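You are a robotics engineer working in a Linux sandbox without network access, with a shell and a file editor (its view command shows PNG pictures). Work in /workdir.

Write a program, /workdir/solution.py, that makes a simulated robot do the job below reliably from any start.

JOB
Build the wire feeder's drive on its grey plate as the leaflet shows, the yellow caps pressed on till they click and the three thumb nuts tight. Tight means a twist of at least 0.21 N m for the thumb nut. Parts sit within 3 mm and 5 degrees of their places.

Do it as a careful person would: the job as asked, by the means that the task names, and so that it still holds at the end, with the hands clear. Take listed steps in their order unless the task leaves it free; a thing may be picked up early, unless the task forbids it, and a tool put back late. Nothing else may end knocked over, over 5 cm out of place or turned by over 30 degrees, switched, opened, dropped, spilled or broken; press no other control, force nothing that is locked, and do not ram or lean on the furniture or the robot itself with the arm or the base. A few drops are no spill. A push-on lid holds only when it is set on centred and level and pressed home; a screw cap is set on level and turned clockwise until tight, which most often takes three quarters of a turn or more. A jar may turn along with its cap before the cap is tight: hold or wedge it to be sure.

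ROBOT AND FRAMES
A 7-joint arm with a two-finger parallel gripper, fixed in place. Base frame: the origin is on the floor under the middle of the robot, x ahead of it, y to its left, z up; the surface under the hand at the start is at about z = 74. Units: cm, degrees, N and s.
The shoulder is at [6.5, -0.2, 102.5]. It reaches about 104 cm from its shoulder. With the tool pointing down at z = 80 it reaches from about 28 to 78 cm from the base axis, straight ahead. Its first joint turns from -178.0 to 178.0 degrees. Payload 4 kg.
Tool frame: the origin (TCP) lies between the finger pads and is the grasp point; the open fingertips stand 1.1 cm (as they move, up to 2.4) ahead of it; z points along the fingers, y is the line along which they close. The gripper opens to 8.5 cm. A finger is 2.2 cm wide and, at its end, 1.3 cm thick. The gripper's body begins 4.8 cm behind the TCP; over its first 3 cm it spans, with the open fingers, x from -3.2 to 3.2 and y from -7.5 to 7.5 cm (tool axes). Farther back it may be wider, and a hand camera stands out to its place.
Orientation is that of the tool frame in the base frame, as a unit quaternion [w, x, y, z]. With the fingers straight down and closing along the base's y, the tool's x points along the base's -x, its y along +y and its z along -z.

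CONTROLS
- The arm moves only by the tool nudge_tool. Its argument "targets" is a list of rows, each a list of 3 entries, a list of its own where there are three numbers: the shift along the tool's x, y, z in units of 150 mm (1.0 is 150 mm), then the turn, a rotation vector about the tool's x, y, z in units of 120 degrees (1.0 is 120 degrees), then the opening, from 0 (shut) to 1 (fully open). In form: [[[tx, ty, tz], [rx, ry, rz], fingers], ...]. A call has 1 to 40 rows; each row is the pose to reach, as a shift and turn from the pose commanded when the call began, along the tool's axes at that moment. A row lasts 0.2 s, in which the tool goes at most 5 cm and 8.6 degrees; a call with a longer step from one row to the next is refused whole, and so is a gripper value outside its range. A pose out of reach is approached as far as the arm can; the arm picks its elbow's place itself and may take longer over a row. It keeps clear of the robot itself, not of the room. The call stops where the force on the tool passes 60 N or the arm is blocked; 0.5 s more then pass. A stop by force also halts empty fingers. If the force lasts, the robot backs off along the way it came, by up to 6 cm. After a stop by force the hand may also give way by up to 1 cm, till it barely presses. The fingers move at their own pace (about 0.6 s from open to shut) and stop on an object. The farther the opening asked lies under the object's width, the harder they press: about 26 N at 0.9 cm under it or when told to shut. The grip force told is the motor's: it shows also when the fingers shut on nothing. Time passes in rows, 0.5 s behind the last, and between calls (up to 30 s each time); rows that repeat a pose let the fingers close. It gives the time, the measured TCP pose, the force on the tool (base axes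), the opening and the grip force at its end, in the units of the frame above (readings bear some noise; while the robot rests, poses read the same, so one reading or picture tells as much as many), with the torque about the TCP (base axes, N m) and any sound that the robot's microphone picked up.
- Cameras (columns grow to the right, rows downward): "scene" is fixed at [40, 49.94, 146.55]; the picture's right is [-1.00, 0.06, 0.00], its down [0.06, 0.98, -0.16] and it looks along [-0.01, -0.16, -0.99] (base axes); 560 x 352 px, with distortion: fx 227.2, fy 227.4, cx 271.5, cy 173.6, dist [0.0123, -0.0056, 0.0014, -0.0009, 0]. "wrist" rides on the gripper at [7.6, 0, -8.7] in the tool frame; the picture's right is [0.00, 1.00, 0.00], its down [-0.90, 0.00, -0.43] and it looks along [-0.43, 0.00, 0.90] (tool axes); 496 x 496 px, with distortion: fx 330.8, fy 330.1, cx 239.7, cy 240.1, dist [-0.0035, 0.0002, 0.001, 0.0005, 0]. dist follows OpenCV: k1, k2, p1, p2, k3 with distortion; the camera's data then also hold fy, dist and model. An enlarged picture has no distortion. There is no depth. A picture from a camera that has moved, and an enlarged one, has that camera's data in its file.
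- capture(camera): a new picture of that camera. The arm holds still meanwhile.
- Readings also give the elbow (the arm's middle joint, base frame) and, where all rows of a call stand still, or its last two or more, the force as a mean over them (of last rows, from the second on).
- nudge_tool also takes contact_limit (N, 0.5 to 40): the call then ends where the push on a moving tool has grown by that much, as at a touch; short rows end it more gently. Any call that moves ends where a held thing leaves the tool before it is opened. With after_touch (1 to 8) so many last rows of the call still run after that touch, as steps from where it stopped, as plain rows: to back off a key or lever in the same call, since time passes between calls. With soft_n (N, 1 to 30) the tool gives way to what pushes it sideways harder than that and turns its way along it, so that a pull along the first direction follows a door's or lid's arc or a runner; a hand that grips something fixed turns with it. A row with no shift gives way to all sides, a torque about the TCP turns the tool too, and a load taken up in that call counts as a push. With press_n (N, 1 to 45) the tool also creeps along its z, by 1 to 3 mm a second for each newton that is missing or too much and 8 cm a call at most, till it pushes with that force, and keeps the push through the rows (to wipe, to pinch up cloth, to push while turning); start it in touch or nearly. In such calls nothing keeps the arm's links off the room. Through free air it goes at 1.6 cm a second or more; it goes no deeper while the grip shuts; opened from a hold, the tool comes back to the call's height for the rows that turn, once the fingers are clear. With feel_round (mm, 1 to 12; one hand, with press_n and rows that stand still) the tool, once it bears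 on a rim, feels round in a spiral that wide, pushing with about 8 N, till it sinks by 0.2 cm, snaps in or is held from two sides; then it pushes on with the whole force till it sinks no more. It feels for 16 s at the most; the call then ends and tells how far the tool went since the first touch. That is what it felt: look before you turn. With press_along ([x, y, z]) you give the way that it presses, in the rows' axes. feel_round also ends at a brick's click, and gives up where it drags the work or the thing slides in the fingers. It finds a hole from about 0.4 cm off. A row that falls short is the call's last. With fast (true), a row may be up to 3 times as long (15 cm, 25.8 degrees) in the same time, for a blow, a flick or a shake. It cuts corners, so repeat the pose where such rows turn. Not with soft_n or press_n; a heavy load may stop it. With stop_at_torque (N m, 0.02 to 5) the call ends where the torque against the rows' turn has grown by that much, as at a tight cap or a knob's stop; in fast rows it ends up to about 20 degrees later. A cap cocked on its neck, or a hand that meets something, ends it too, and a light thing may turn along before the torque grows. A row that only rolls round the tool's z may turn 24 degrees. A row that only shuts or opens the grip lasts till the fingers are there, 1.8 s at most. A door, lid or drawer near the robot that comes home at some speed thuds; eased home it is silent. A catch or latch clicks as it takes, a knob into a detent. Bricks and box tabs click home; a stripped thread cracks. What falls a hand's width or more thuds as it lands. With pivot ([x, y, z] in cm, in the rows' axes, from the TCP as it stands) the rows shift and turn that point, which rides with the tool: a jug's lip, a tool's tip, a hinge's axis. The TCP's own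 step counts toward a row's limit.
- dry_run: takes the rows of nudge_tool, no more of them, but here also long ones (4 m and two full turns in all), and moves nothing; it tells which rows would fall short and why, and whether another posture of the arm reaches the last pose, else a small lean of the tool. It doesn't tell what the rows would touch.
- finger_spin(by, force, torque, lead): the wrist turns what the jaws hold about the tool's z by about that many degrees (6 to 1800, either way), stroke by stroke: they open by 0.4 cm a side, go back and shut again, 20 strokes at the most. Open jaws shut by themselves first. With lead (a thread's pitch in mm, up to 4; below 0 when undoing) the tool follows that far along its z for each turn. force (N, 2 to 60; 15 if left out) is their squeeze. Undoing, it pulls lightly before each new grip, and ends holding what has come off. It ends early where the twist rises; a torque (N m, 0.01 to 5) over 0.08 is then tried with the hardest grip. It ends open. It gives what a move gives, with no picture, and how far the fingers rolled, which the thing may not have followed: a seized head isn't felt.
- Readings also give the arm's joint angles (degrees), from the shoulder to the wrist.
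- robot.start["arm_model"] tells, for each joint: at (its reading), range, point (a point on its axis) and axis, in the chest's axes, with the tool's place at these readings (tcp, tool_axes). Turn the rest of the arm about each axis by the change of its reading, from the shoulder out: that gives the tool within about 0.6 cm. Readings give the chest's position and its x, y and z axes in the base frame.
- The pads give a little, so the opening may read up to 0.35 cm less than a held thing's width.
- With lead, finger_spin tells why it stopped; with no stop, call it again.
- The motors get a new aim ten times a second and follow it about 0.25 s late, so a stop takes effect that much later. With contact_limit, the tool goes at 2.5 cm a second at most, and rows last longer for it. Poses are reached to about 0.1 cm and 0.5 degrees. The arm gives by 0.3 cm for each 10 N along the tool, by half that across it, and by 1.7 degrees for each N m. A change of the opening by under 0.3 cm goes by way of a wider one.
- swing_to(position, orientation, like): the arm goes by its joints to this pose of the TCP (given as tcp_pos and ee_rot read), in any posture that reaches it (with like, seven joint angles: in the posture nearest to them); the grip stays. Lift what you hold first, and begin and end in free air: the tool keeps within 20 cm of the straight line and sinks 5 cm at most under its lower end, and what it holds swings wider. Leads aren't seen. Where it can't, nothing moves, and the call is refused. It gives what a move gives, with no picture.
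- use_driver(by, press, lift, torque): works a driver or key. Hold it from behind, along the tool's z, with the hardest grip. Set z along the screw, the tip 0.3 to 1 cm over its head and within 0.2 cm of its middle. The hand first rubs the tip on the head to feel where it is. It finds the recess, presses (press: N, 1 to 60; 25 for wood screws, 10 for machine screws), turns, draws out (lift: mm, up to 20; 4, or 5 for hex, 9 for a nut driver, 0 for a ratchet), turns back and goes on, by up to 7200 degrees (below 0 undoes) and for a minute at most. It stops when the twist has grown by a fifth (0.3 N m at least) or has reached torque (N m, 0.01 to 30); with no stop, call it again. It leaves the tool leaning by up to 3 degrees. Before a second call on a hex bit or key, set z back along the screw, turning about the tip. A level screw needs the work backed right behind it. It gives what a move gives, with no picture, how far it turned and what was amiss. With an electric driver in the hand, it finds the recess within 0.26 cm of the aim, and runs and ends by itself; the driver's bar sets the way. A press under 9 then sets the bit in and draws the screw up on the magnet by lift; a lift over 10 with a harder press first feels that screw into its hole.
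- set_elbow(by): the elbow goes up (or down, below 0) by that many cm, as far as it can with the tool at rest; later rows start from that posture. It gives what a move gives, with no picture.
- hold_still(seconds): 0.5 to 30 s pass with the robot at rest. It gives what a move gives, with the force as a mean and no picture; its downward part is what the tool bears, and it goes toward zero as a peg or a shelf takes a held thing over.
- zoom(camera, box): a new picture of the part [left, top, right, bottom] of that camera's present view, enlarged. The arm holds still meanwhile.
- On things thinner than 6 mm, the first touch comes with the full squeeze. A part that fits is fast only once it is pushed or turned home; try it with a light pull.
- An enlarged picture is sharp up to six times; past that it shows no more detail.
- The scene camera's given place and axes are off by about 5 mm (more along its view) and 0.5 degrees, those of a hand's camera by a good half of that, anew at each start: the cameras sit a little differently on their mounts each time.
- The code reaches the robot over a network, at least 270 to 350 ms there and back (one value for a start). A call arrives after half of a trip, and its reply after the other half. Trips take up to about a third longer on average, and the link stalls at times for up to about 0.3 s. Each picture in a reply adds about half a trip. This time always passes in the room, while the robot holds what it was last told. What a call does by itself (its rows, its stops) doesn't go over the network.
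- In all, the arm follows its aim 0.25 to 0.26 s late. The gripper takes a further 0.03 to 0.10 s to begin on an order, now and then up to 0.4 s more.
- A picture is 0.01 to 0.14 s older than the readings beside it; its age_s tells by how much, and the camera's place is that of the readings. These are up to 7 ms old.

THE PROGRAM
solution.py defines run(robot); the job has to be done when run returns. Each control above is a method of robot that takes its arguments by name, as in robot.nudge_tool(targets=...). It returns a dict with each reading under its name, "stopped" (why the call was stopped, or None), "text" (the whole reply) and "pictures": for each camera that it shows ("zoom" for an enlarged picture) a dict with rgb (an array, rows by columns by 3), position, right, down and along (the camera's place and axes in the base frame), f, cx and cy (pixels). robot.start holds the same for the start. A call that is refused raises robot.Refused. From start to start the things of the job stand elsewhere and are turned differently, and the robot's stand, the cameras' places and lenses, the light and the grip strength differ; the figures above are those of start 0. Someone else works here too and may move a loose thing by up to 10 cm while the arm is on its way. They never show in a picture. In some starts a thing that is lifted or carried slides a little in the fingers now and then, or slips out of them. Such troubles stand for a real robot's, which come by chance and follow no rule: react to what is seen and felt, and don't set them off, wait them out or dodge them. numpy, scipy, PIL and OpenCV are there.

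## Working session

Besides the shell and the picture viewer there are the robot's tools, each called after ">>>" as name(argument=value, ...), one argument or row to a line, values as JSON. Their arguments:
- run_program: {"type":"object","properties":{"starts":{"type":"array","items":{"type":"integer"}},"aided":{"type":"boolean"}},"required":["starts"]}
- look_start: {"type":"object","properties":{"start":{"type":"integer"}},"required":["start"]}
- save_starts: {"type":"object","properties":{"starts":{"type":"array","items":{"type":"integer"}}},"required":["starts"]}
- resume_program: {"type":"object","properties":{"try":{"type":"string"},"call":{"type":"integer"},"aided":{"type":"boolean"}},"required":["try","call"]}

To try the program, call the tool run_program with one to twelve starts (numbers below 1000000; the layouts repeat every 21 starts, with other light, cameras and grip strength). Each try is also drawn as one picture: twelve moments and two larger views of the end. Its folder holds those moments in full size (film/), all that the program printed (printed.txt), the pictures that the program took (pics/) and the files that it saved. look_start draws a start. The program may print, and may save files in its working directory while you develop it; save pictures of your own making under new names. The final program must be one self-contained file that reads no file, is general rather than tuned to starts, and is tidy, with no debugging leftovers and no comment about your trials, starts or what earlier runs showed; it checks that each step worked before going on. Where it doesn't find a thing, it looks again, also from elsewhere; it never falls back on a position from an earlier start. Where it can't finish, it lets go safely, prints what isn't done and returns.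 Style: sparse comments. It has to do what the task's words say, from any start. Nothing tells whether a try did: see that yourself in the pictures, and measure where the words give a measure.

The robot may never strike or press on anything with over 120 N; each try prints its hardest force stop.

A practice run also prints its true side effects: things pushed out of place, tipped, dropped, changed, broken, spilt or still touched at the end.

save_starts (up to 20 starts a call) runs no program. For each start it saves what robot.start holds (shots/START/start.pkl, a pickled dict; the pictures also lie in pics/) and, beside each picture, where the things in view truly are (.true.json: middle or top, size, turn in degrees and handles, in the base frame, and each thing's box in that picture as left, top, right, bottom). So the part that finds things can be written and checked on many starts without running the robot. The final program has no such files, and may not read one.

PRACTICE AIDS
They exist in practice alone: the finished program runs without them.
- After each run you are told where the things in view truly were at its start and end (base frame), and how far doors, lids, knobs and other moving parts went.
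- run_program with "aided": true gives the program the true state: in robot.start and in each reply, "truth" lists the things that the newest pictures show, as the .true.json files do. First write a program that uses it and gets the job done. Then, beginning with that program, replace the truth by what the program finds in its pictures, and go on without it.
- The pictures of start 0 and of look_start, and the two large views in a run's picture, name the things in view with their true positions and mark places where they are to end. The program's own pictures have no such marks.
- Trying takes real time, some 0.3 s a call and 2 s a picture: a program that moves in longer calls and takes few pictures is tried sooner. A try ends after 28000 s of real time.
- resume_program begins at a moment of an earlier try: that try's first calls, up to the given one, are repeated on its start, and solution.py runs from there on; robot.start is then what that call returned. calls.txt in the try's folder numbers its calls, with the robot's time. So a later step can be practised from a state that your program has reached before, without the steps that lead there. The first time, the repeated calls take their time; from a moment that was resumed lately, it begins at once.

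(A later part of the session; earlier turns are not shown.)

```bash
cd /workdir && cat src/e_arm.py src/f_cell.py src/g_plan.py
```

```text
# ---------------------------------------------------------------- the arm

MOUNT = frame((7.63, 0, -8.66), np.array([[0, 1, 0], [-0.9027, 0, -0.4303], [-0.4303, 0, 0.9027]]).T)
FULL_OPENING = 8.5


class Setback(Exception):
    """A step didn't work out; it may be tried again."""


def view_from(target, distance, yaw, lean):
    """The tool's pose at which the hand camera looks at target from that distance."""
    camera = tool_axes(yaw, lean) @ pose(turn=turn_of(MOUNT))
    return shifted(camera, target - distance * camera[:3, 2]) @ inv(MOUNT)


class Arm:
    def __init__(self, robot):
        self.robot, self.kin = robot, Kinematics(robot.start)
        self.lens = robot.start["pictures"]["wrist"]
        self.read(robot.start)
        self.aim, self.opening = self.tool, FULL_OPENING
        self.offsets, self.bias, self.mount_error = [], np.zeros(6), np.eye(4)

    def read(self, reply):
        w, x, y, z = reply["ee_rot"]
        self.tool = frame(reply["tcp_pos"], Rotation.from_quat([x, y, z, w]).as_matrix())
        self.joints, self.width = np.array(reply["joint angles"]), reply["width"]
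        return reply

    def settle(self, reply, goal):
        self.read(reply)
        arrived = not reply["stopped"] and norm((self.tool - goal)[:3, 3]) < 0.6
        self.aim = goal if arrived and norm(turn_of(inv(goal) @ self.tool)) < 2 else self.tool
        return reply

    def row(self, T):
        step = inv(self.aim) @ T
        return [(step[:3, 3] / 15).tolist(), (turn_of(step) / 120).tolist(), min(1.0, self.opening / FULL_OPENING)]

    def move(self, *goals, opening=None, pace=4.0, rest=0, **options):
        """Straight lines through the goals; pace is the length of a row in cm."""
        if opening is not None:
            self.opening = opening
        path = [self.aim]
        for goal in goals:
            at = path[-1]
            step = inv(at) @ goal
            n = max(1, math.ceil(norm(step[:3, 3]) / pace), math.ceil(norm(turn_of(step)) / 8.2))
            path += [at @ pose(step[:3, 3] * k / n, turn_of(step) * k / n) for k in range(1, n + 1)]
        path = path[1:] + path[-1:] * rest
        for k in range(0, len(path), 40):
            piece = path[k:k + 40]
            reply = self.settle(self.robot.nudge_tool(targets=[self.row(T) for T in piece], **options), piece[-1])
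            if self.aim is not piece[-1]:
                break
        return reply

    def grip(self, opening):
        return self.move(self.aim, opening=max(0.0, opening), rest=1)

    def can_follow(self, path):
        rows = [self.row(T) for T in path[::-math.ceil(len(path) / 40)][::-1]]
        return "fall short" not in self.robot.dry_run(targets=rows)["text"]

    def raise_elbow(self):
        if abs(self.joints[2]) > 25:
            self.settle(self.robot.set_elbow(by=20), self.aim)

    def look(self, points=None):
        """An enlarged picture of the points, or of the whole view. Its camera data also refine the tool's pose."""
        size = self.lens["rgb"].shape[0]
        low, side = np.zeros(2), size
        if points is not None:
            p = apply(inv(self.tool @ MOUNT @ self.mount_error), points)
            uv = p[:, :2] / np.maximum(p[:, 2:], 1) * self.lens["f"] + (self.lens["cx"], self.lens["cy"])
            uv = uv.clip(0, size)
            side = float(np.clip(np.ptp(uv, axis=0).max(), size / 6, size))
            low = ((uv.min(0) + uv.max(0) - side) / 2).clip(0, size - side)
        data = self.robot.zoom(camera="wrist", box=[*low.tolist(), *(low + side).tolist()])["pictures"]["zoom"]
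        given, read = given_pose(data), self.tool @ MOUNT
        self.offsets.append(np.r_[(given - read)[:3, 3], turn_of(given @ inv(read))])
        picture = Picture(data, given, opening=self.width)
        self.correct(picture, given)
        return picture

    def correct(self, picture, given):
        camera = frame(given[:3, 3] - self.bias[:3], inv(pose(turn=self.bias[3:]))[:3, :3] @ given[:3, :3])
        picture.camera, picture.tool = camera @ self.mount_error, camera @ inv(MOUNT)

    def calibrate(self, pictures, plate):
        """Finds the camera data's offset from the readings, then the mount's error; returns the plate and match."""
        self.bias = np.mean(self.offsets, axis=0)
        for picture in pictures:
            self.correct(picture, picture.camera)
        plate, self.mount_error, match = fit_plate_and_mount(pictures, plate)
        return plate, match
# ---------------------------------------------------------------- what is where

class Cell:
    """The plate, the leaflet and the parts, and ways for the hand between them."""

    def __init__(self, arm):
        self.arm, self.kin = arm, arm.kin
        self.plate = self.leaflet = self.wood = None
        self.loose, self.fitted = [], []
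        self.held = None    # its pose is in the tool frame

    @property
    def table(self):
        return self.plate[2, 3] - PLATE_HEIGHT

    def on_table(self, x, y):
        return apply(self.plate, (x, y, -PLATE_HEIGHT))

    def fixtures(self):
        found = [(PLATE, self.plate), (LEAFLET, self.leaflet)] + [(t.kind.shape, t.T) for t in self.fitted]
        return [(shape, T) for shape, T in found if T is not None]

    def obstacles(self, without=None):
        return self.fixtures() + [(t.kind.shape, t.T) for t in self.loose if t is not without]

    def covers(self, picture):
        held = [(self.held.kind.shape, picture.tool @ self.held.T)] if self.held else []
        return [picture.hand] + held + self.fixtures()

    @staticmethod
    def gap(shape, T, obstacles):
        """The least distance between a shape and the obstacles; at most 3."""
        least, middle = 3.0, apply(T, shape.middle)
        for other, place in obstacles:
            if norm(apply(place, other.middle) - middle) < shape.radius + other.radius + least:
                least = min(least, other.distance(apply(inv(place) @ T, shape.skin)))
        return least

    def clearance(self, tool, opening, obstacles, load=None):
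        """The room left around the hand and what it carries; the wrist is held to a wider margin."""
        gaps = [self.gap(hand_shape(round(opening, 1)), tool, obstacles), self.gap(WRIST, tool, obstacles) - 0.5]
        return min(gaps + ([self.gap(load.kind.shape, tool @ load.T, obstacles)] if load else []))

    def route(self, goal):
        """Up, round the shoulder and down again, as low as clears everything."""
        ends = [self.kin.to_polar(T) for T in (self.arm.aim, goal)]
        change = np.abs(ends[1] - ends[0])
        count = math.ceil(max(change[0] / 3, change[1] / 3.5, (change[3:].sum() + change[0]) / 7.5, 1))
        obstacles = self.obstacles()
        floor = min(ends[0][2], ends[1][2])
        for height, inward in ((h, i) for h in (0, 4, 8, 13, 18, 24, 32) for i in (0, 8, 16)):
            path = []
            for share in np.linspace(0, 1, count + 1):
                polar = ends[0] + (ends[1] - ends[0]) * share
                polar[1] -= inward * math.sin(math.pi * share)
                polar[2] = max(polar[2], floor + height)
                path.append(self.kin.pulled_in(self.kin.from_polar(polar)))
            if all(self.kin.in_reach(T) and self.clearance(T, self.arm.opening, obstacles, self.held) > 1.8 for T in path):
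                if self.arm.can_follow(path + [goal]):
                    return path[:1] * 3 + path[1:] + path[-1:] * 2 + [goal]
        raise Setback("no clear way for the hand")

    def travel(self, goal):
        self.arm.move(*self.route(goal))
        if norm((self.arm.aim - goal)[:3, 3]) > 0.01:
            raise Setback("the arm didn't get there")
        self.arm.raise_elbow()

    def viewpoint(self, point, distance=44):
        """A reachable pose that shows the point in the upper half of the picture, as steeply as can be."""
        for lean in range(15, 65, 5):
            T = view_from(point, distance, self.kin.bearing(point), lean) @ pose((-4, 0, 0))
            if self.kin.solve(T) is not None and (self.plate is None or self.clearance(T, FULL_OPENING, self.fixtures()) > 2):
                return T
        return None

    def locate_plate(self, scene):
        """Finds the plate, first where the scene camera shows it, else by looking round with the hand's."""
        top = TABLE_HEIGHT + PLATE_HEIGHT
        guess, _ = find_plate(scene, scene.locate([scene.K[:2, 2]], top)[0], top)
        around = [apply(flat(*self.kin.shoulder[:2], top, bearing), (45, 0, 0)) for bearing in (0, 35, 70, -35)]
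        for point in [apply(guess, (0, 2, 0))] + around:
            T = view_from(point, 46, self.kin.bearing(point), 27)
            if self.kin.solve(T) is None:
                continue
            self.travel(T)
            picture = self.arm.look()
            plate, score = find_plate(picture, point, top)
            plate, match = fit([picture], PLATE, plate, (1, 1, 0.5, 0.01, 0.01, 3), 0.5, [picture.hand])
            if score > 0.5 and match > 0.6:
                self.plate = plate
                return picture
        raise Setback("the plate wasn't found")

    def set_up(self, scene):
        overview = self.locate_plate(scene)
        uv = overview.project([self.on_table(x, y) for x in range(-36, 37, 2) for y in range(-12, 22, 2) if abs(x) > 15])
        u, v = uv[overview.inside(uv)].astype(int).T
        self.wood = np.median(overview.tones[v, u, :2][~overview.silhouette(*overview.hand)[v, u]], axis=0)
        leaflet, score = find_leaflet(overview, self.plate, self.wood)
        self.leaflet = leaflet if score > 0.4 else None
        pictures, ahead = [overview], heading(self.plate[:3, 1])
        corners = apply(self.plate, [(x, y, 0) for x in (-11.5, 11.5) for y in (-6.5, 8)])
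        for x, yaw, lean in ((0, 0, 45), (-9, 0, 0), (0, 80, 0), (9, 0, 0), (0, -80, 0)):
            T = view_from(apply(self.plate, (x, 1, 0)), 25, ahead + yaw, lean)
            if self.kin.solve(T) is not None:
                self.travel(T)
                pictures.append(self.arm.look(corners))
        self.plate, match = self.arm.calibrate(pictures, self.plate)
        if match < 0.65:
            raise Setback("the plate's pose isn't certain")
        leaflet, score = find_leaflet(overview, self.plate, self.wood)
        self.leaflet = leaflet if score > 0.4 else None

    def scan(self):
        """Takes a picture, forgets the parts that have left their places and adds the new ones."""
        picture = self.arm.look()
        tones, wooden = table_tones(picture, self.wood)
        covered = np.any([picture.silhouette(shape, T, 4) for shape, T in self.covers(picture)], axis=0)
        free = table_mask(wooden) & ~covered
        for thing in list(self.loose):
            shown = picture.silhouette(thing.kind.shape, thing.T)
            if picture.inside(picture.project(thing.middle), 10) and (shown & ~covered).sum() > 0.5 * shown.sum():
                if evidence_for(thing.kind, tones, wooden)[shown & ~covered].mean() < 0.1:
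                    self.loose.remove(thing)
        cut = grown(picture.silhouette(*picture.hand), 7) | ~np.pad(np.ones(np.array(free.shape) - 6, bool), 3)
        pixels = picture.K[0, 0] / (picture.eye[2] - self.table)
        strange = grown(grown(wooden < 0.25, -1), 1) & free
        for thing in self.loose:
            strange &= ~picture.silhouette(thing.kind.shape, thing.T, 0.5 * pixels)
        for blob in blobs(strange, 1.0 * pixels ** 2):
            depth = cv2.distanceTransform(np.uint8(blob & strange), cv2.DIST_L2, 3)
            if (blob & cut).any() or depth.max() < 0.3 * pixels or blob.sum() > 120 * pixels ** 2:
                continue
            point = picture.locate([cv2.minMaxLoc(depth)[3]], self.table + 1)[0] - Z
            close = self.arm.look(circle(point + Z, 8))
            thing = identify(close, point, self.wood, self.covers(close))
            if thing:
                self.loose = [t for t in self.loose if norm((t.middle - thing.middle)[:2]) > 1.8
                              and self.gap(thing.kind.shape, thing.T, [(t.kind.shape, t.T)]) > -0.15]
                self.loose.append(thing)
                strange &= ~picture.silhouette(thing.kind.shape, thing.T, 0.5 * pixels)
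        return picture

    def search(self, wanted, near=None):
        """Looks over the table, starting near a point if given, until wanted() holds."""
        spots = [(-36, 14), (-36, -6), (0, -10), (0, 17), (36, -6), (36, 14), (20, 24), (-20, 24), (-48, 28), (48, 28),
                 (18, 2), (-18, 2), (-52, 0), (52, 0)]
        points = [self.on_table(*spot) for spot in spots]
        if near is not None:
            points = [near] + sorted(points, key=lambda point: norm(point - near))
        for point in points:
            if wanted():
                break
            view = self.viewpoint(point)
            if view is not None:
                self.travel(view)
                self.scan()
        return wanted()
# ---------------------------------------------------------------- grasps

STAND_OFF = 9.0
RELEASE = 0.6


@dataclass(eq=False)
class Grasp:
    grip: Grip
    hold: np.ndarray    # the tool's pose on the part
    opening: float
    final: bool         # whether the part can be fitted from it


def hold_on(grip, yaw, lean=0.0, roll=0.0):
    """The tool's pose on a part, with the pads' touching area centred on the grip's place; None if too little touches."""
    R = tool_axes(yaw, lean) @ pose(turn=(roll, 0, 0))
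    pad = apply(R, [(x, 0, finger_tip(grip.width) - z) for x in np.linspace(-1.1, 1.1, 9) for z in np.linspace(0, 3.6, 25)])
    height = grip.low + abs(math.sin(math.radians(roll))) * (grip.width / 2 + 1.0) - pad[:, 2].min()
    touching = pad[pad[:, 2] + height < grip.top]
    if len(touching) < 10:
        return None
    return shifted(R, (*(grip.at - touching.mean(0)[:2]), height)) @ pose((grip.aside * (lean == 0), 0, 0))


def headings(grip):
    return range(0, 360, 15) if grip.across is None else [a + side for a in grip.across for side in (-90, 90)]


def backed(T, by):
    return T @ pose((0, 0, -by))


class Planner:
    def __init__(self, cell):
        self.cell, self.kin = cell, cell.kin

    def twist(self, T):
        return abs(self.kin.to_polar(T)[5])

    def room(self, tool, opening, obstacles, load, way):
        """The least room around the hand as it comes and goes along way, or below zero where it can't reach."""
        if self.twist(tool) > 155 or not all(self.kin.in_reach(shifted(tool, way * k)) for k in (0, STAND_OFF)):
            return -1.0
        least = 3.0
        for k in (0, 1.5, 3.5, 6, STAND_OFF):
            T = shifted(tool, way * k)
            least = min(least, self.cell.clearance(T, opening, obstacles))
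            if load and k and least > 0:
                least = min(least, 0.25 + self.cell.gap(load.kind.shape, T @ load.T, obstacles))
            if least < 0:
                break
        return least

    def seating(self, step, hold, width):
        """The part's pose in its place, turned so that the hand has the most room, and that turn's merit."""
        obstacles, best = self.cell.obstacles(), (None, -np.inf)
        for yaw in np.arange(0, 360, step.kind.period or 10):
            place = self.cell.plate @ step.place @ flat(0, 0, 0, yaw)
            room = self.room(place @ hold, width + RELEASE, obstacles, None, Z)
            merit = min(room, 0.55) - 0.001 * self.twist(place @ hold)
            if room > 0.12 and merit > best[1]:
                best = place, merit
        return best

    def options(self, thing, grip, tilts, final):
        obstacles = self.cell.obstacles(without=thing)
        for hold in (hold_on(grip, yaw, *tilt) for tilt in tilts for yaw in headings(grip)):
            if hold is None:
                continue
            tool, load = thing.T @ hold, Thing(thing.kind, inv(hold))
            for opening in (min(FULL_OPENING, grip.width + 1.6), grip.width + 0.8):
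                room = self.room(tool, opening, obstacles, load, -tool[:3, 2])
                if room > 0.25 and self.cell.clearance(tool, opening, [(thing.kind.shape, thing.T)]) > 0.1:
                    merit = min(room, 1.0) + 0.5 * (opening - grip.width) - 0.003 * self.twist(tool)
                    if self.kin.solve(tool) is not None:
                        yield merit, Grasp(grip, hold, opening, final)
                    break

    def final_grasp(self, thing, step):
        ranked = []
        for merit, grasp in self.options(thing, thing.kind.grips[0], [(0, 0)], True):
            ranked.append((merit + (3 * self.seating(step, grasp.hold, grasp.grip.width)[1] if thing.kind.period else 0), grasp))
        merit, grasp = max(ranked, key=lambda pair: pair[0], default=(-np.inf, None))
        return grasp if merit > -np.inf else None

    def fetching_grasp(self, thing):
        """Any grasp, as upright as can be."""
        for tilts in ([(0, 0)], *([(lean, 0), (-lean, 0)] for lean in (15, 25, 35, 45, 55)),
                      *([(lean, side * roll) for lean in (0, 20, -20, 40, -40) for side in (-1, 1)] for roll in (12, 22, 32))):
            ranked = [(merit - 0.3 * k, grasp) for k, grip in enumerate(thing.kind.grips)
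                      for merit, grasp in self.options(thing, grip, tilts, False)]
            if ranked:
                return max(ranked, key=lambda pair: pair[0])[1]
        return None

    def resting_place(self, step, width):
        """A free place on the table where the held part can be set down and taken again for fitting."""
        cell, held = self.cell, self.cell.held
        obstacles = cell.obstacles()
        spots = [cell.on_table(side * x, y) for side in (-1, 1) for x in range(20, 46, 3) for y in range(-9, 22, 3)]
        spots.sort(key=lambda spot: norm(spot - cell.arm.aim[:3, 3]) + 3 * abs(norm((spot - self.kin.shoulder)[:2]) - 50))
        for margin in (2.9, 1.5):
            for spot in spots:
                base = self.kin.bearing(spot) - heading(inv(held.T)[:3, 0])
                for yaw in (0, 45, -45, 90, -90, 135, -135):
                    thing = Thing(held.kind, flat(*spot, base + yaw) @ pose(-held.kind.shape.middle * (1, 1, 0)))
                    if cell.gap(thing.kind.shape, thing.T, obstacles) < margin:
                        continue
                    tool = thing.T @ inv(held.T)
                    if self.room(tool, width + 1.2, obstacles, None, Z) > 0.8 and self.final_grasp(thing, step):
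                        return thing.T
        raise Setback("no room to set the part down")
```

```bash
cd /workdir && cat src/h_job.py tmp/dbg.py tmp/exp.py dev.py build.sh tmp/t9.py; ls runs/012_start2 runs/012_start7
```

```text
# ---------------------------------------------------------------- the job

def note(*words):
    pass


class Fitter:
    def __init__(self, robot):
        self.robot, self.arm = robot, Arm(robot)
        self.cell = Cell(self.arm)
        self.plan = Planner(self.cell)

    def find(self, kind, near=None):
        cell = self.cell
        if not cell.search(lambda: any(t.kind is kind for t in cell.loose), near):
            raise Setback(f"no {kind.name} was found")
        return min((t for t in cell.loose if t.kind is kind), key=lambda t: norm(t.middle - cell.plate[:3, 3]))

    def pick(self, step):
        """Takes up a part for this step; returns the grasp."""
        cell, arm = self.cell, self.arm
        thing = self.find(step.kind)
        for _ in range(5):
            grasp = self.plan.final_grasp(thing, step) or self.plan.fetching_grasp(thing)
            if grasp is None:
                raise Setback(f"the {step.kind.name} can't be grasped where it lies")
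            note("grasp", step.kind.name, thing.T[:3, 3], grasp.final, grasp.opening, cell.kin.to_polar(thing.T @ grasp.hold))
            arm.opening = grasp.opening
            cell.travel(backed(thing.T @ grasp.hold, STAND_OFF))
            picture = cell.scan()
            if thing not in cell.loose:
                thing = self.find(step.kind, thing.middle)
                continue
            T, match = fit([picture], step.kind.shape, thing.T, (0.3, 0.3, 0.01, 0.01, 0.01, 4 if step.kind.period else 0.01), 0.3, cell.covers(picture))
            note("close look", (T - thing.T)[:3, 3], turn_of(inv(thing.T) @ T), match)
            if match < 0.35:
                cell.loose.remove(thing)
                cell.scan()
                thing = self.find(step.kind, thing.middle)
                continue
            thing.T = T
            tool = T @ grasp.hold
            if self.plan.room(tool, grasp.opening, cell.obstacles(thing), None, -tool[:3, 2]) > 0.15:
                break
        else:
            raise Setback(f"the {step.kind.name} wasn't where it was looked for")
        arm.move(backed(tool, 6.5))
        if arm.move(tool, contact_limit=5)["stopped"]:
            arm.move(backed(tool, STAND_OFF))
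            raise Setback("the fingers met something")
        arm.grip(grasp.grip.width - 1.3)
        note("width", arm.width, grasp.grip.width)
        if abs(arm.width - grasp.grip.width) > 0.5:
            arm.grip(grasp.opening)
            arm.move(backed(tool, STAND_OFF))
            cell.loose.remove(thing)
            raise Setback("the fingers missed the part")
        cell.loose.remove(thing)
        cell.held = Thing(thing.kind, inv(arm.tool) @ thing.T)
        cell.held.T[1, 3] = inv(grasp.hold)[1, 3]
        self.feel_held()
        arm.move(backed(tool, 1), backed(tool, STAND_OFF), pace=2)
        return grasp

    def feel_held(self):
        """Finds how the part sits in the fingers; returns the picture's tool pose."""
        held, arm = self.cell.held, self.arm
        picture = arm.look(apply(arm.tool @ held.T, held.kind.shape.middle + 1.25 * (held.kind.shape.corners - held.kind.shape.middle)))
        guess, axes = picture.tool @ held.T, picture.tool[:3, :3]
        spin = 2 if held.kind.period else 0.01
        T, match = fit([picture], held.kind.shape, guess, (0.1, 0.05, 0.01, 0.1, 0.3, spin), 0.25, [picture.hand], axes)
        F, free = fit([picture], held.kind.shape, guess, (0.3, 0.05, 0.3, 0.5, 3, spin), 0.5, [picture.hand], axes)
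        for name, S, m in (("firm", T, match), ("free", F, free)):
            note("held", name, (S - guess)[:3, 3] @ axes, turn_of(S @ inv(guess)) @ axes, round(m, 2))
        picture.log.update(kind=held.kind.name, guess=guess, T=T)
        held.T = inv(picture.tool) @ (F if free > match + 0.08 else T)
        if max(match, free) < 0.3 or arm.width < arm.opening + 0.5:
            self.cell.held = None
            raise Setback("the part left the fingers")
        return picture.tool

    def set_down(self, step):
        cell, arm = self.cell, self.arm
        width = arm.width
        place = self.plan.resting_place(step, width)
        cell.travel(shifted(place @ inv(cell.held.T), 6 * Z))
        self.feel_held()
        tool = place @ inv(cell.held.T)
        arm.move(shifted(tool, 1.5 * Z))
        arm.move(shifted(tool, -0.4 * Z), contact_limit=3, pace=0.3)
        cell.loose.append(Thing(cell.held.kind, place))
        cell.held = None
        arm.grip(width + 1.2)
        arm.move(shifted(arm.aim, STAND_OFF * Z))

    def line_up(self, place):
        """The aim at which the held part would be at place."""
        tool = self.feel_held()
        held = self.cell.held
        wanted = place @ inv(held.T)
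        if not held.kind.period:
            wanted = place @ flat(0, 0, 0, turn_of(inv(place) @ tool @ held.T)[2]) @ inv(held.T)
        off = inv(place) @ tool @ held.T
        note("off", off[:3, 3], turn_of(off), "lag", (tool - self.arm.aim)[:3, 3])
        return frame(self.arm.aim[:3, 3] + (wanted - tool)[:3, 3], (wanted @ inv(tool) @ self.arm.aim)[:3, :3])

    def insert(self, step):
        cell, arm = self.cell, self.arm
        width = arm.width
        place, _ = self.plan.seating(step, inv(cell.held.T), width)
        if place is None:
            raise Setback("no room for the hand")
        cell.travel(shifted(place @ inv(cell.held.T), (step.depth + 2.0) * Z))
        seat = self.line_up(place)
        arm.move(shifted(seat, (step.depth + 1.2) * Z), shifted(seat, (step.depth + 0.4) * Z), pace=0.4)
        seat = self.line_up(place)
        arm.move(shifted(seat, (step.depth + 0.15) * Z), shifted(seat, -0.3 * Z), contact_limit=5, pace=0.3)
        note("short", (arm.tool - seat)[:3, 3])
        if arm.tool[2, 3] - seat[2, 3] > 0.2 and step.kind.name not in ("cap", "nut"):
            self.line_up(place)
            arm.move(arm.aim, rest=2, press_n=10, feel_round=3)
            note("short", (arm.tool - seat)[:3, 3])
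        if step.kind.name == "cap":
            arm.move(arm.aim, rest=8, press_n=25)
            note("short", (arm.tool - seat)[:3, 3])
        self.line_up(place)
        if step.kind.name == "nut":
            return
        cell.held = None
        arm.grip(width + RELEASE)
        arm.move(shifted(arm.aim, 3 * Z), shifted(arm.aim, 10 * Z), pace=2)
        picture = arm.look(circle(apply(place, step.kind.shape.middle), step.kind.shape.radius + 1))
        T, match = fit([picture], step.kind.shape, place, (0.1, 0.1, 0.3, 0.5, 0.5, 2), 0.3, cell.covers(picture))
        picture.log.update(kind=step.kind.name, guess=place, T=T, placed=True)
        note("placed", (inv(place) @ T)[:3, 3], turn_of(inv(place) @ T), match)
        cell.fitted.append(Thing(step.kind, place))

    def fit_part(self, step):
        for _ in range(5):
            try:
                if self.pick(step).final:
                    return self.insert(step)
                self.set_down(step)
            except Setback as setback:
                note("SETBACK", setback)
                if self.cell.held:
                    raise
                self.arm.move(shifted(self.arm.aim, 5 * Z), opening=FULL_OPENING)
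import pickle, time, os
np.set_printoptions(precision=3, suppress=True, linewidth=200)
LOG = []
DEBUG = open('debug.txt', 'w')
def note(*w): print(*w, file=DEBUG, flush=True)
class Spy:
    def __init__(s, r): s.r = r; s.start = r.start; s.Refused = r.Refused; s.n = 0; s.truth = []; s.t = 0
    def __getattr__(s, n):
        def f(**k):
            r = getattr(s.r, n)(**k); s.n += 1; s.t = r.get('time', s.t)
            if r.get('truth'): s.truth = r['truth']
            if n == 'dry_run':
                if 'short' in r['text']: note('   dry', r['text'])
            elif n != 'zoom':
                o = {a: (np.round(b, 2).tolist() if a != 'targets' else len(b)) for a, b in k.items()}
                note(f'   [{s.n} {s.t}] {n}', o, 'tcp', r['tcp_pos'], 'F', r['ft_force'], 'w', r['width'], 'q', np.round(r['joint angles']).astype(int).tolist(), 'STOP ' + str(r['stopped']) if r['stopped'] else '', {a: b for a, b in r.items() if a not in ('stopped', 'time', 'tcp_pos', 'ee_rot', 'ft_force', 'width', 'finger_force', 'joint angles', 'elbow', 'chest position', 'chest axes', 'pictures', 'text', 'truth', 'moment', "joints allow a turn about the tool's z of")} or '')
            return r
        return f
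_look = Arm.look
def look(self, points=None):
    p = _look(self, points)
    LOG.append(dict(n=self.robot.n, png=cv2.imencode('.png', p.rgb)[1], K=p.K, camera=p.camera, tool=p.tool, opening=p.opening, aim=self.aim, truth=self.robot.truth))
    p.log = LOG[-1]
    return p
Arm.look = look

def dump(c, robot):
    pickle.dump(dict(log=LOG, plate=c.plate, leaflet=c.leaflet, wood=c.wood, loose=[(t.kind.name, t.T) for t in c.loose], start={k: v for k, v in robot.start.items() if k != 'pictures'}), open('log.pkl', 'wb'))
def run(robot):
    robot = Spy(robot)
    f = Fitter(robot); c = f.cell
    sc = robot.start['pictures']['scene']
    try:
        c.set_up(Picture(sc, given_pose(sc)))
        note('plate', c.plate[:3, 3], turn_of(c.plate), f.arm.mount_error[:3, 3], turn_of(f.arm.mount_error))
        c.search(lambda: all(sum(t.kind is k for t in c.loose) >= sum(k is s.kind for s in STEPS) for k in KINDS.values()))
        for step in STEPS[:17]:
            note('=== STEP', step.kind.name, robot.t)
            f.fit_part(step)
    finally:
        dump(c, robot)
import sys; sys.path.insert(0,'/workdir')
import pickle, time
from lib import *
from mont import mont
np.set_printoptions(precision=3,suppress=True,linewidth=200)
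def draw(p,shape,T,im=None,col=(0,255,0),scale=1):
    if im is None: im=cv2.resize(p.rgb,None,fx=scale,fy=scale,interpolation=cv2.INTER_CUBIC)
    pts,_=shape.edges(apply(inv(T),p.eye))
    for u,v in p.project(apply(T,pts)):
        if -50<=u<2000 and -50<=v<2000: cv2.circle(im,(int(((u+.5)*scale-.5)*16),int(((v+.5)*scale-.5)*16)),12,col,-1,cv2.LINE_AA,4)
    return im
def topic(l):
    p=Picture(l['data'],l['camera'].copy(),l['tool'],l['width']); p.data,p.read=l['data'],l['read']; return p
def load9(s):
    d=pickle.load(open(f'/workdir/runs/009_start{s}/log.pkl','rb'))
    P0,E,bias=pickle.load(open('/workdir/tmp/cal.pkl','rb'))[s]
    pics=[]
    for l in d['log']:
        p=topic(l); c=given_pose(p.data); p.camera=frame(c[:3,3]-bias[:3],inv(pose(turn=bias[3:]))[:3,:3]@c[:3,:3]); p.tool=p.camera@inv(MOUNT); p.tag=l['tag']; p.truth=l['truth']; pics.append(p)
    P,E,m=fit_plate_and_mount([p for p in pics if p.tag!='part'],P0)
    for p in pics: p.camera=p.tool@MOUNT@E
    return P,pics
NAMES={'drive gear':'gear','brass pinion':'pinion','inlet guide':'inlet guide','centre guide':'centre guide','outlet guide':'outlet guide','grooved drive roll':'drive roll','pivot bridge':'bridge','pressure roll':'pressure roll','retaining cap':'cap','tension lever':'lever','thumb nut':'nut','pressure arm':'arm'}
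def outline(im,mask,col=(0,255,0)):
    im=np.ascontiguousarray(im); cv2.drawContours(im,cv2.findContours(mask.astype(np.uint8),cv2.RETR_LIST,cv2.CHAIN_APPROX_NONE)[0],-1,col,1); return im
def frompic(l):
    rgb=cv2.imdecode(l['png'],cv2.IMREAD_UNCHANGED); K=l['K']
    p=Picture(dict(rgb=rgb,f=K[0,0],cx=K[0,2],cy=K[1,2]),l['camera'],l['tool'],l['opening']); p.l=l; return p
def loadrun(name):
    d=pickle.load(open(f'/workdir/runs/{name}/log.pkl','rb')); return d,[frompic(l) for l in d['log']]
#!/bin/sh
# usage: build.sh [extra files...] ; concatenates src modules
cd /workdir
python3 - "$@" <<'PY'
import glob,sys
parts=[open(f).read().strip('\n') for f in sorted(glob.glob('src/[a-z]_*.py'))+sys.argv[1:]]
txt='\n\n\n'.join(parts)+'\n'
open('solution.py','w').write(txt)
open('lib.py','w').write('\n\n\n'.join(parts[:len(parts)-len(sys.argv[1:])])+'\n')
PY
exec(open('/workdir/dev.py').read())
import types
for name in ('010_start7','010_start16','010_start1','010_start4'):
    d,pics=loadrun(name)
    arm=types.SimpleNamespace(kin=Kinematics(d['start']),aim=np.eye(4))
    c=Cell(arm); c.plate,c.leaflet=d['plate'],d['leaflet']; c.loose=[Thing(KINDS[k],T) for k,T in d['loose']]
    if name=='010_start1': del c.loose[14]
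    pl=Planner(c); print(name)
    for step in STEPS:
        t0=time.time()
        th=min((t for t in c.loose if t.kind is step.kind),key=lambda t:norm(t.middle-c.plate[:3,3]))
        g=pl.final_grasp(th,step) or pl.fetching_grasp(th)
        c.loose.remove(th)
        if g is None: print('  NO GRASP',step.kind.name,c.kin.to_polar(th.T)[:2]); continue
        s=''
        if not g.final:
            c.held=Thing(th.kind,inv(g.hold)); arm.aim=th.T@g.hold; s='FETCH %s'%c.kin.to_polar(arm.aim).round(0)
            th=Thing(th.kind,pl.resting_place(step,g.grip.width)); c.held=None; g=pl.final_grasp(th,step); s+=' -> %s'%(inv(c.plate)@th.T)[:2,3]
        place,merit=pl.seating(step,g.hold,g.grip.width)
        if name=='010_start7' or s or place is None: print('  ',step.kind.name,s,'seat',None if place is None else (round(heading((inv(c.plate)@place@g.hold)[:3,0])),round(pl.room(place@g.hold,g.grip.width+RELEASE,c.obstacles(),None,Z),2)),round(time.time()-t0,1))
        c.fitted.append(Thing(step.kind,c.plate@step.place))
runs/012_start2:
calls.txt
debug.txt
film
film.png
log.pkl
pics
printed.txt
solution.py

runs/012_start7:
calls.txt
debug.txt
film
film.png
log.pkl
pics
printed.txt
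solution.py
```

```bash
cd /workdir && cut -c1-260 runs/012_start2/debug.txt | head -150
```

```text
   [2 9.8] nudge_tool {'targets': 33} tcp [40.94, 36.53, 115.92] F [0.5, 0.5, -0.3] w 8.52 q [24, 8, -26, 84, 6, 62, -4]  {'mean force': [-0.33, 0.3, 0.23]}
   [3 11.0] set_elbow {'by': 20} tcp [40.94, 36.53, 115.91] F [0.7, -0.2, -0.5] w 8.52 q [24, 8, -26, 84, 6, 62, -4]  {'out of reach, approached as far as the arm can': 'row 1'}
   [6 17.4] nudge_tool {'targets': 13} tcp [38.89, 46.64, 94.88] F [0.1, -0.5, -0.5] w 8.52 q [44, 42, -22, 66, 15, 75, -20]  {'mean force': [-0.06, 0.1, -0.38]}
   [9 23.4] nudge_tool {'targets': 19} tcp [41.15, 40.61, 94.93] F [-0.1, 0.2, 0.1] w 8.52 q [27, 42, -43, 74, 28, 74, 56]  {'mean force': [0.2, -0.31, 0.25]}
   [10 25.6] set_elbow {'by': 20} tcp [41.15, 40.61, 94.94] F [-0.2, 0.4, 0.4] w 8.52 q [43, 36, -11, 75, 7, 70, 71]  {'out of reach, approached as far as the arm can': 'row 1'}
   [13 30.9] nudge_tool {'targets': 17} tcp [51.46, 33.83, 94.99] F [-0.2, 0.1, 0.0] w 8.52 q [41, 39, 9, 68, -6, 74, 13]  {'mean force': [0.16, -0.37, -0.07]}
   [16 36.6] nudge_tool {'targets': 19} tcp [45.53, 36.25, 94.97] F [-0.5, 0.0, 0.0] w 8.52 q [58, 36, 28, 77, -17, 71, -64]  {'mean force': [0.06, 0.17, -0.26]}
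   [17 38.2] set_elbow {'by': 20} tcp [45.56, 36.25, 94.98] F [0.2, -0.1, 0.6] w 8.52 q [53, 35, 19, 76, -12, 70, -68]  {'out of reach, approached as far as the arm can': 'row 1'}
plate [42.215 37.256 80.965] [  0.011  -0.016 -44.964] [-0.133 -0.039  0.158] [-0.015  0.01   0.111]
   [20 46.3] nudge_tool {'targets': 24} tcp [25.59, 69.05, 105.65] F [-0.7, -0.3, -0.6] w 8.52 q [72, 45, -6, 40, 5, 75, -2]  {'mean force': [-0.16, 0.07, 0.32]}
   [31 63.3] nudge_tool {'targets': 14} tcp [12.36, 57.51, 105.78] F [-0.5, -0.6, -1.0] w 8.52 q [78, 27, -10, 72, 5, 67, -4]  {'mean force': [-0.15, -0.28, 0.11]}
   [34 69.1] nudge_tool {'targets': 19} tcp [34.3, 29.38, 105.82] F [0.6, 0.2, 0.4] w 8.52 q [48, 3, 2, 103, 0, 59, 1]  {'mean force': [0.09, -0.35, -0.11]}
   [42 81.4] nudge_tool {'targets': 14} tcp [53.84, 48.52, 105.74] F [0.1, -0.5, -0.8] w 8.52 q [47, 43, 6, 42, -5, 80, 2]  {'mean force': [-0.16, 0.53, 0.29]}
   [49 93.0] nudge_tool {'targets': 19} tcp [62.4, 7.24, 106.07] F [0.2, 0.1, 0.3] w 8.52 q [17, 25, 16, 74, -8, 66, 6]  {'mean force': [-0.05, -0.58, -0.22]}
=== STEP gear 93.0
grasp gear [32.068 30.777 73.964] True 6.4 [ 49.738  40.321  76.415   0.     -0.    -19.738]
   [55 104.2] nudge_tool {'targets': 21} tcp [32.01, 30.83, 85.39] F [-0.2, 0.3, -0.2] w 6.43 q [53, 27, 5, 111, -4, 42, -16]  {'mean force': [-0.33, 0.13, -0.19]}
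close look [ 0.047  0.095 -0.001] [ 0.  0. -0.] 0.7233373522758484
   [57 106.1] nudge_tool {'targets': 1} tcp [32.06, 30.97, 82.92] F [0.7, 0.5, 0.9] w 6.43 q [53, 30, 5, 112, -4, 38, -16]  
   [58 109.6] nudge_tool {'targets': 2, 'contact_limit': 5} tcp [32.15, 30.77, 76.41] F [1.2, -0.5, 0.0] w 6.43 q [52, 38, 3, 115, -5, 27, -15]  
   [59 111.2] nudge_tool {'targets': 2} tcp [32.13, 30.78, 76.4] F [-0.3, -0.6, -0.2] w 4.71 q [52, 38, 4, 115, -5, 27, -15]  {'mean force': [-0.29, 0.28, 0.29]}
width 4.71 4.8
held firm [ 0.032 -0.023  0.017] [ 0.014  0.307 -0.   ] 0.77
held free [-0.066 -0.023  0.107] [ 0.095 -0.419  0.   ] 0.81
   [61 113.8] nudge_tool {'targets': 5} tcp [32.16, 30.89, 85.4] F [-0.1, -0.7, -1.8] w 4.71 q [53, 28, 4, 111, -3, 42, -17]  
   [63 120.1] nudge_tool {'targets': 21} tcp [38.09, 38.52, 90.75] F [-0.1, 0.4, -1.7] w 4.71 q [40, 35, -16, 87, 11, 60, 65]  {'mean force': [0.39, 0.34, -1.77]}
held firm [-0.016  0.004  0.018] [ 0.004  0.027 -0.   ] 0.9
held free [-0.092  0.005  0.085] [ 0.015 -0.619 -0.   ] 0.92
off [-0.094 -0.102  7.314] [ 0.131  0.005 -0.281] lag [ 0.1   -0.073  0.032]
   [65 122.8] nudge_tool {'targets': 5} tcp [37.89, 38.62, 89.05] F [0.2, -0.7, -1.6] w 4.71 q [41, 36, -16, 88, 12, 58, 65]  
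held firm [-0.016  0.001  0.016] [ 0.001 -0.095  0.   ] 0.93
held free [-0.076  0.003  0.069] [-0.009 -0.633 -0.   ] 0.92
off [0.019 0.092 5.657] [ 0.099  0.092 -0.283] lag [ 0.001 -0.049  0.005]
   [67 128.9] nudge_tool {'targets': 21, 'contact_limit': 5} tcp [37.96, 38.66, 83.39] F [-1.5, 0.6, 0.7] w 4.71 q [42, 40, -15, 92, 14, 50, 63] STOP stopped in row 21: the force on the tool changed by as much as was asked; the commanded pose now lies on the r
short [ 0.001 -0.011 -0.057]
held firm [-0.026  0.002  0.015] [ 0.019  0.201 -0.   ] 0.72
held free [-0.071  0.     0.061] [ 0.112 -0.095  0.   ] 0.72
off [-0.007 -0.021 -0.065] [-0.226  0.036  0.21 ] lag [-0.01  -0.016  0.012]
   [69 131.2] nudge_tool {'targets': 2} tcp [37.96, 38.66, 83.39] F [0.7, 0.1, 0.1] w 5.29 q [42, 40, -15, 92, 14, 50, 63]  {'mean force': [-0.09, 0.07, 0.07]}
   [70 133.3] nudge_tool {'targets': 6} tcp [38.02, 38.74, 93.46] F [1.3, 0.2, 0.4] w 5.31 q [40, 33, -18, 84, 11, 64, 65]  
placed [-0.053 -0.053 -0.167] [-0.381  0.548 -0.003] 0.9560280442237854
=== STEP gear 133.3
grasp gear [35.203 68.653 73.965] False 6.4 [ 66.989  74.298  76.628  -1.825 -14.889  -6.989]
   [73 141.0] nudge_tool {'targets': 22} tcp [33.82, 66.33, 85.43] F [0.0, 0.9, -0.1] w 6.41 q [68, 55, 0, 56, 2, 54, -9]  {'mean force': [-0.17, 0.33, 0.05]}
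close look [-0.007  0.066 -0.002] [-0.  0. -0.] 0.8953924179077148
   [76 145.7] nudge_tool {'targets': 1} tcp [34.31, 67.02, 83.12] F [-0.2, 0.4, -1.1] w 6.41 q [68, 58, 0, 54, 2, 53, -9]  
   [77 149.3] nudge_tool {'targets': 2, 'contact_limit': 5} tcp [35.07, 68.53, 76.92] F [0.1, 1.0, -0.3] w 6.41 q [68, 65, 0, 51, 2, 49, -9]  
   [78 151.0] nudge_tool {'targets': 2} tcp [35.06, 68.49, 76.86] F [0.1, 0.9, 0.0] w 4.57 q [68, 65, 0, 51, 2, 49, -9]  {'mean force': [-0.3, -0.05, 0.15]}
width 4.57 4.8
held firm [ 0.06  -0.014  0.015] [-0.009  0.137 -0.   ] 0.69
held free [ 0.004 -0.019  0.088] [ 0.147  0.099 -0.   ] 0.67
   [80 154.0] nudge_tool {'targets': 6} tcp [33.8, 66.53, 85.53] F [0.4, -0.7, -1.8] w 4.57 q [68, 55, 0, 55, 2, 55, -9]  
   [82 158.5] nudge_tool {'targets': 14} tcp [21.86, 44.93, 82.8] F [-0.1, -0.7, -1.8] w 4.57 q [68, 31, -3, 114, 4, 20, -4]  {'mean force': [-0.1, -0.42, -1.6]}
held firm [-0.003 -0.002  0.018] [-0.001  0.13  -0.   ] 0.76
held free [-0.054  0.     0.076] [-0.045 -0.04   0.   ] 0.83
   [84 160.8] nudge_tool {'targets': 2} tcp [21.67, 44.75, 78.28] F [0.3, 0.2, -1.8] w 4.57 q [69, 37, -2, 116, 5, 12, -4]  
   [85 163.5] nudge_tool {'targets': 7, 'contact_limit': 3} tcp [21.67, 44.74, 76.91] F [-0.2, -0.3, -2.2] w 4.57 q [69, 39, -2, 116, 5, 10, -5] STOP stopped in row 7: the force on the tool changed by as much as was asked; the commanded pose now lies on the ro
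   [86 165.0] nudge_tool {'targets': 2} tcp [21.67, 44.74, 76.87] F [-0.4, 0.1, 1.0] w 5.76 q [69, 39, -2, 116, 5, 10, -5]  {'mean force': [-0.14, -0.02, 0.02]}
   [87 166.7] nudge_tool {'targets': 3} tcp [21.71, 44.77, 85.9] F [0.6, 0.3, -0.3] w 5.76 q [67, 27, -4, 113, 4, 25, -4]  
grasp gear [21.706 45.022 73.959] True 6.4 [70.776 47.671 76.41   0.    -0.    -0.041]
   [89 170.3] nudge_tool {'targets': 9} tcp [21.74, 44.99, 85.41] F [0.7, -0.7, -0.6] w 6.44 q [68, 35, -4, 96, 3, 49, -3]  {'mean force': [0.06, 0.12, 0.23]}
close look [ 0.027  0.005 -0.002] [ 0. -0. -0.] 0.9488506317138672
   [91 172.4] nudge_tool {'targets': 1} tcp [21.75, 45.11, 82.8] F [-0.5, -0.7, -0.4] w 6.44 q [68, 38, -4, 98, 4, 45, -3]  
   [92 175.8] nudge_tool {'targets': 2, 'contact_limit': 5} tcp [21.67, 45.0, 76.17] F [0.2, -0.3, 0.8] w 6.44 q [68, 44, -4, 100, 5, 36, -4]  
   [93 177.5] nudge_tool {'targets': 2} tcp [21.69, 45.01, 76.21] F [-0.3, 0.6, 0.7] w 4.57 q [68, 44, -4, 100, 4, 36, -4]  {'mean force': [0.23, 0.19, 0.14]}
width 4.57 4.8
held firm [ 0.015 -0.021  0.018] [-0.01   0.442 -0.   ] 0.78
held free [-0.08  -0.02   0.106] [-0.027 -0.242  0.   ] 0.84
   [95 180.5] nudge_tool {'targets': 6} tcp [21.8, 44.96, 85.22] F [-0.3, 0.0, -2.5] w 4.57 q [67, 35, -5, 96, 4, 48, -3]  
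   [97 186.9] nudge_tool {'targets': 22} tcp [43.48, 32.99, 90.42] F [-0.4, -0.2, -2.2] w 4.57 q [53, 34, 20, 88, -13, 60, -55]  {'mean force': [0.45, 0.14, -1.57]}
held firm [-0.011  0.003  0.009] [-0.015 -0.12  -0.   ] 0.68
held free [-0.067  0.003  0.057] [-0.01  -0.607  0.   ] 0.68
off [-0.047 -0.102  7.175] [-0.193  0.08   0.182] lag [-0.094  0.034 -0.116]
   [99 189.7] nudge_tool {'targets': 5} tcp [43.68, 33.0, 88.9] F [0.0, 0.2, -2.1] w 4.57 q [53, 35, 20, 89, -14, 58, -54]  
held firm [-0.008 -0.001  0.007] [-0.004 -0.073  0.   ] 0.66
held free [-0.061 -0.001  0.052] [ 0.002 -0.56   0.   ] 0.67
off [-0.037  0.099  5.679] [-0.268  0.126  0.177] lag [ 0.015  0.072 -0.129]
   [101 195.5] nudge_tool {'targets': 21, 'contact_limit': 5} tcp [43.59, 32.96, 83.2] F [2.1, -0.8, 2.0] w 4.57 q [53, 40, 20, 94, -16, 49, -52]  
short [ 0.033  0.066 -0.182]
held firm [-0.009 -0.002  0.003] [-0.001 -0.136 -0.   ] 0.52
held free [-0.064  0.014 -0.348] [-0.464 -6.486 -0.01 ] 0.36
off [-0.009  0.042 -0.063] [0.15  0.086 0.152] lag [0.053 0.077 0.111]
   [103 198.5] nudge_tool {'targets': 2} tcp [43.59, 32.96, 83.2] F [-0.8, -0.1, -0.5] w 5.15 q [53, 40, 19, 94, -16, 49, -52]  {'mean force': [0.27, 0.23, -0.49]}
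   [104 200.7] nudge_tool {'targets': 6} tcp [43.51, 32.75, 93.01] F [-0.4, -0.6, 0.3] w 5.15 q [54, 32, 22, 87, -12, 63, -55]  
placed [-0.018 -0.047 -0.111] [-0.241 -0.231 -0.001] 0.807172954082489
=== STEP pinion 200.7
grasp pinion [46.584 56.917 73.965] True 3.6 [54.513 69.891 77.849 -0.    -0.     5.487]
   [107 207.5] nudge_tool {'targets': 18} tcp [46.45, 56.92, 86.75] F [-0.3, -0.2, 0.4] w 3.62 q [55, 66, 1, 27, -1, 87, 6]  {'mean force': [0.25, 0.32, 0.1]}
close look [-0.011  0.067 -0.   ] [ 0.  0. -0.] 0.8795554041862488
   [109 209.5] nudge_tool {'targets': 1} tcp [46.51, 57.0, 84.39] F [-0.4, -0.5, -1.0] w 3.62 q [55, 67, 1, 30, -1, 83, 6]  
   [110 213.1] nudge_tool {'targets': 2, 'contact_limit': 5} tcp [46.56, 57.04, 77.91] F [0.4, 0.6, 0.6] w 3.62 q [55, 70, 1, 34, -1, 75, 6]  
   [111 214.6] nudge_tool {'targets': 2} tcp [46.58, 57.03, 77.94] F [0.4, -0.6, 0.3] w 2.0 q [55, 70, 1, 34, -1, 75, 6]  {'mean force': [0.29, -0.3, 0.41]}
width 2.0 2.0
held firm [ 0.015 -0.012 -0.003] [-0.044 -0.119 -0.   ] 0.83
held free [ 0.237 -0.013 -0.198] [-0.034  1.644 -0.   ] 0.89
   [113 217.3] nudge_tool {'targets': 5} tcp [46.5, 57.08, 86.61] F [-1.1, -0.6, -0.7] w 2.0 q [55, 67, 1, 26, -1, 87, 6]  
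   [115 224.0] nudge_tool {'targets': 22} tcp [39.76, 34.86, 89.17] F [-0.4, 0.0, -0.6] w 2.0 q [35, 34, -16, 91, 10, 56, 81]  
held firm [ 0.006  0.001 -0.003] [-0.031  0.045  0.   ] 0.8
held free [ 0.192 -0.002 -0.162] [-0.037  1.613  0.   ] 0.87
off [0.12  0.033 4.309] [ 0.365 -0.242 -0.057] lag [ 0.02   0.101 -0.144]
   [117 226.7] nudge_tool {'targets': 5} tcp [39.64, 34.71, 87.77] F [0.0, -0.4, -1.2] w 2.0 q [36, 35, -16, 93, 11, 54, 80]  
held firm [0.001 0.001 0.   ] [-0.027  0.016  0.   ] 0.83
held free [ 0.169  0.004 -0.144] [-0.133  1.43   0.   ] 0.9
off [-0.108  0.039  2.85 ] [-0.236  0.067 -0.087] lag [-0.06   0.017 -0.143]
   [119 230.7] nudge_tool {'targets': 11, 'contact_limit': 5} tcp [39.72, 34.76, 84.91] F [-1.3, 0.3, -0.3] w 2.0 q [37, 37, -14, 94, 11, 50, 79] STOP stopped in row 11: the force on the tool changed by as much as was asked; the commanded pose now lies on the 
short [-0.052  0.    -0.167]
held firm [-0.01   0.001 -0.004] [-0.013 -0.02   0.   ] 0.82
held free [ 0.177 -0.001 -0.166] [0.003 1.525 0.   ] 0.84
off [-0.037 -0.038 -0.011] [-0.289  0.083 -0.081] lag [-0.005 -0.012  0.009]
   [121 233.0] nudge_tool {'targets': 2} tcp [39.76, 34.71, 84.96] F [-0.5, 0.3, 0.2] w 2.63 q [36, 37, -14, 94, 11, 50, 80]  {'mean force': [0.03, -0.21, 0.02]}
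   [122 235.1] nudge_tool {'targets': 6} tcp [39.92, 34.69, 95.04] F [0.4, 0.5, -0.4] w 2.63 q [35, 30, -17, 86, 9, 66, 82]  
placed [-0.017 -0.049 -0.018] [-0.137  0.016 -0.   ] 0.9711138606071472
=== STEP inlet guide 235.1
grasp inlet guide [15.433 50.599 73.962] True 3.2 [ 79.449  51.46   78.907  -0.001   0.001 -39.264]
   [125 243.1] nudge_tool {'targets': 28} tcp [15.46, 50.56, 88.17] F [-0.7, 0.2, 0.6] w 3.23 q [83, 37, 6, 87, -5, 57, -35]  {'mean force': [0.09, 0.15, 0.03]}
close look [-0.05   0.078 -0.002] [-0.001  0.    -0.362] 0.9264447093009949
   [127 245.1] nudge_tool {'targets': 1} tcp [15.39, 50.76, 85.65] F [1.2, -0.1, 0.5] w 3.23 q [83, 39, 6, 88, -5, 54, -35]  
   [128 248.7] nudge_tool {'targets': 2, 'contact_limit': 5} tcp [15.28, 50.66, 79.16] F [0.0, -0.5, -0.4] w 3.23 q [82, 44, 5, 91, -6, 45, -35]  
   [129 250.2] nudge_tool {'targets': 2} tcp [15.28, 50.68, 79.21] F [-0.6, 1.3, -0.1] w 1.59 q [82, 44, 5, 91, -6, 45, -35]  {'mean force': [0.0, 0.11, 0.09]}
width 1.59 1.6
held firm [0.043 0.001 0.005] [0.001 0.245 0.213] 0.7
held free [-0.105  0.026  0.151] [-0.335 -0.956  0.084] 0.85
   [131 252.8] nudge_tool {'targets': 5} tcp [15.42, 50.57, 88.3] F [-0.4, -0.7, -0.7] w 1.59 q [82, 36, 6, 86, -4, 57, -36]  
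   [133 258.2] nudge_tool {'targets': 19} tcp [36.35, 43.13, 89.5] F [0.4, -0.3, -0.9] w 1.59 q [71, 38, 28, 84, -19, 61, -85]  
   [134 259.8] set_elbow {'by': 20} tcp [36.3, 43.1, 89.51] F [0.1, 0.0, 0.3] w 1.59 q [66, 37, 18, 84, -12, 60, -90]  {'out of reach, approached as far as the arm can': 'row 1'}
held firm [0.007 0.005 0.001] [ 0.002  0.099 -0.166] 0.85
held free [0.007 0.005 0.003] [ 0.005  0.117 -0.163] 0.84
off [ 0.051 -0.008  3.129] [0.022 0.167 0.28 ] lag [ 0.045 -0.054  0.131]
   [136 262.6] nudge_tool {'targets': 5} tcp [36.25, 43.18, 87.76] F [-0.1, 0.2, 0.0] w 1.59 q [66, 38, 18, 85, -13, 58, -90]  
held firm [ 0.005 -0.006 -0.006] [ 0.069  0.026 -0.024] 0.77
held free [ 0.021 -0.021 -0.027] [ 0.358  0.053 -0.007] 0.89
off [-0.024  0.028  1.435] [0.385 0.103 0.285] lag [ 0.026 -0.029  0.139]
   [138 265.7] nudge_tool {'targets': 6, 'contact_limit': 5} tcp [36.31, 43.19, 86.22] F [-0.6, 0.0, 4.1] w 1.59 q [66, 40, 18, 86, -13, 56, -90]  
short [0.072 0.011 0.022]
held firm [-0.006  0.001 -0.005] [-0.013 -0.224  0.027] 0.7
held free [ 0.02   0.004 -0.03 ] [-0.101 -0.115  0.043] 0.64
off [ 0.014  0.039 -0.131] [-0.015  0.094 -0.233] lag [ 0.06  -0.006  0.302]
   [140 268.7] nudge_tool {'targets': 2} tcp [36.3, 43.19, 86.22] F [0.3, 0.0, -0.7] w 2.2 q [66, 40, 18, 86, -13, 56, -90]  {'mean force': [0.01, 0.17, 0.08]}
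   [141 270.9] nudge_tool {'targets': 6} tcp [36.3, 43.16, 96.08] F [0.5, 0.8, 0.0] w 2.2 q [66, 34, 19, 77, -10, 70, -92]  
placed [ 0.044  0.078 -0.082] [ 0.486 -0.217 -0.073] 0.9220372438430786
=== STEP centre guide 270.9
grasp centre guide [ 8.064 71.115 73.962] False 3.2 [ 88.59   71.042  78.409 -14.34   -4.402 -72.931]
   [144 276.9] nudge_tool {'targets': 18} tcp [5.52, 70.47, 87.63] F [0.4, 1.0, 0.1] w 3.22 q [99, 63, 10, 34, 5, 80, -80]  {'mean force': [-0.27, 0.33, 0.26]}
close look [ 0.016  0.096 -0.002] [ 0.     0.    -0.204] 0.9544427394866943
   [146 279.1] nudge_tool {'targets': 1} tcp [6.12, 70.86, 85.26] F [-0.1, -0.6, 0.3] w 3.22 q [99, 64, 10, 36, 5, 77, -80]  
   [147 282.9] nudge_tool {'targets': 2, 'contact_limit': 5} tcp [7.9, 70.72, 78.16] F [-1.1, -0.2, 1.0] w 3.22 q [98, 68, 10, 41, 6, 69, -81]  
   [148 284.3] nudge_tool {'targets': 2} tcp [7.87, 70.73, 78.24] F [-0.2, 0.0, 0.0] w 1.6 q [98, 68, 10, 41, 6, 69, -81]  {'mean force': [0.25, -0.22, 0.08]}
width 1.6 1.6
held firm [ 0.084  0.104 -0.   ] [ 0.057 -0.049  1.193] 0.21
held free [ 0.129 -0.034 -0.341] [-0.036 -5.485 -1.461] 0.23
```

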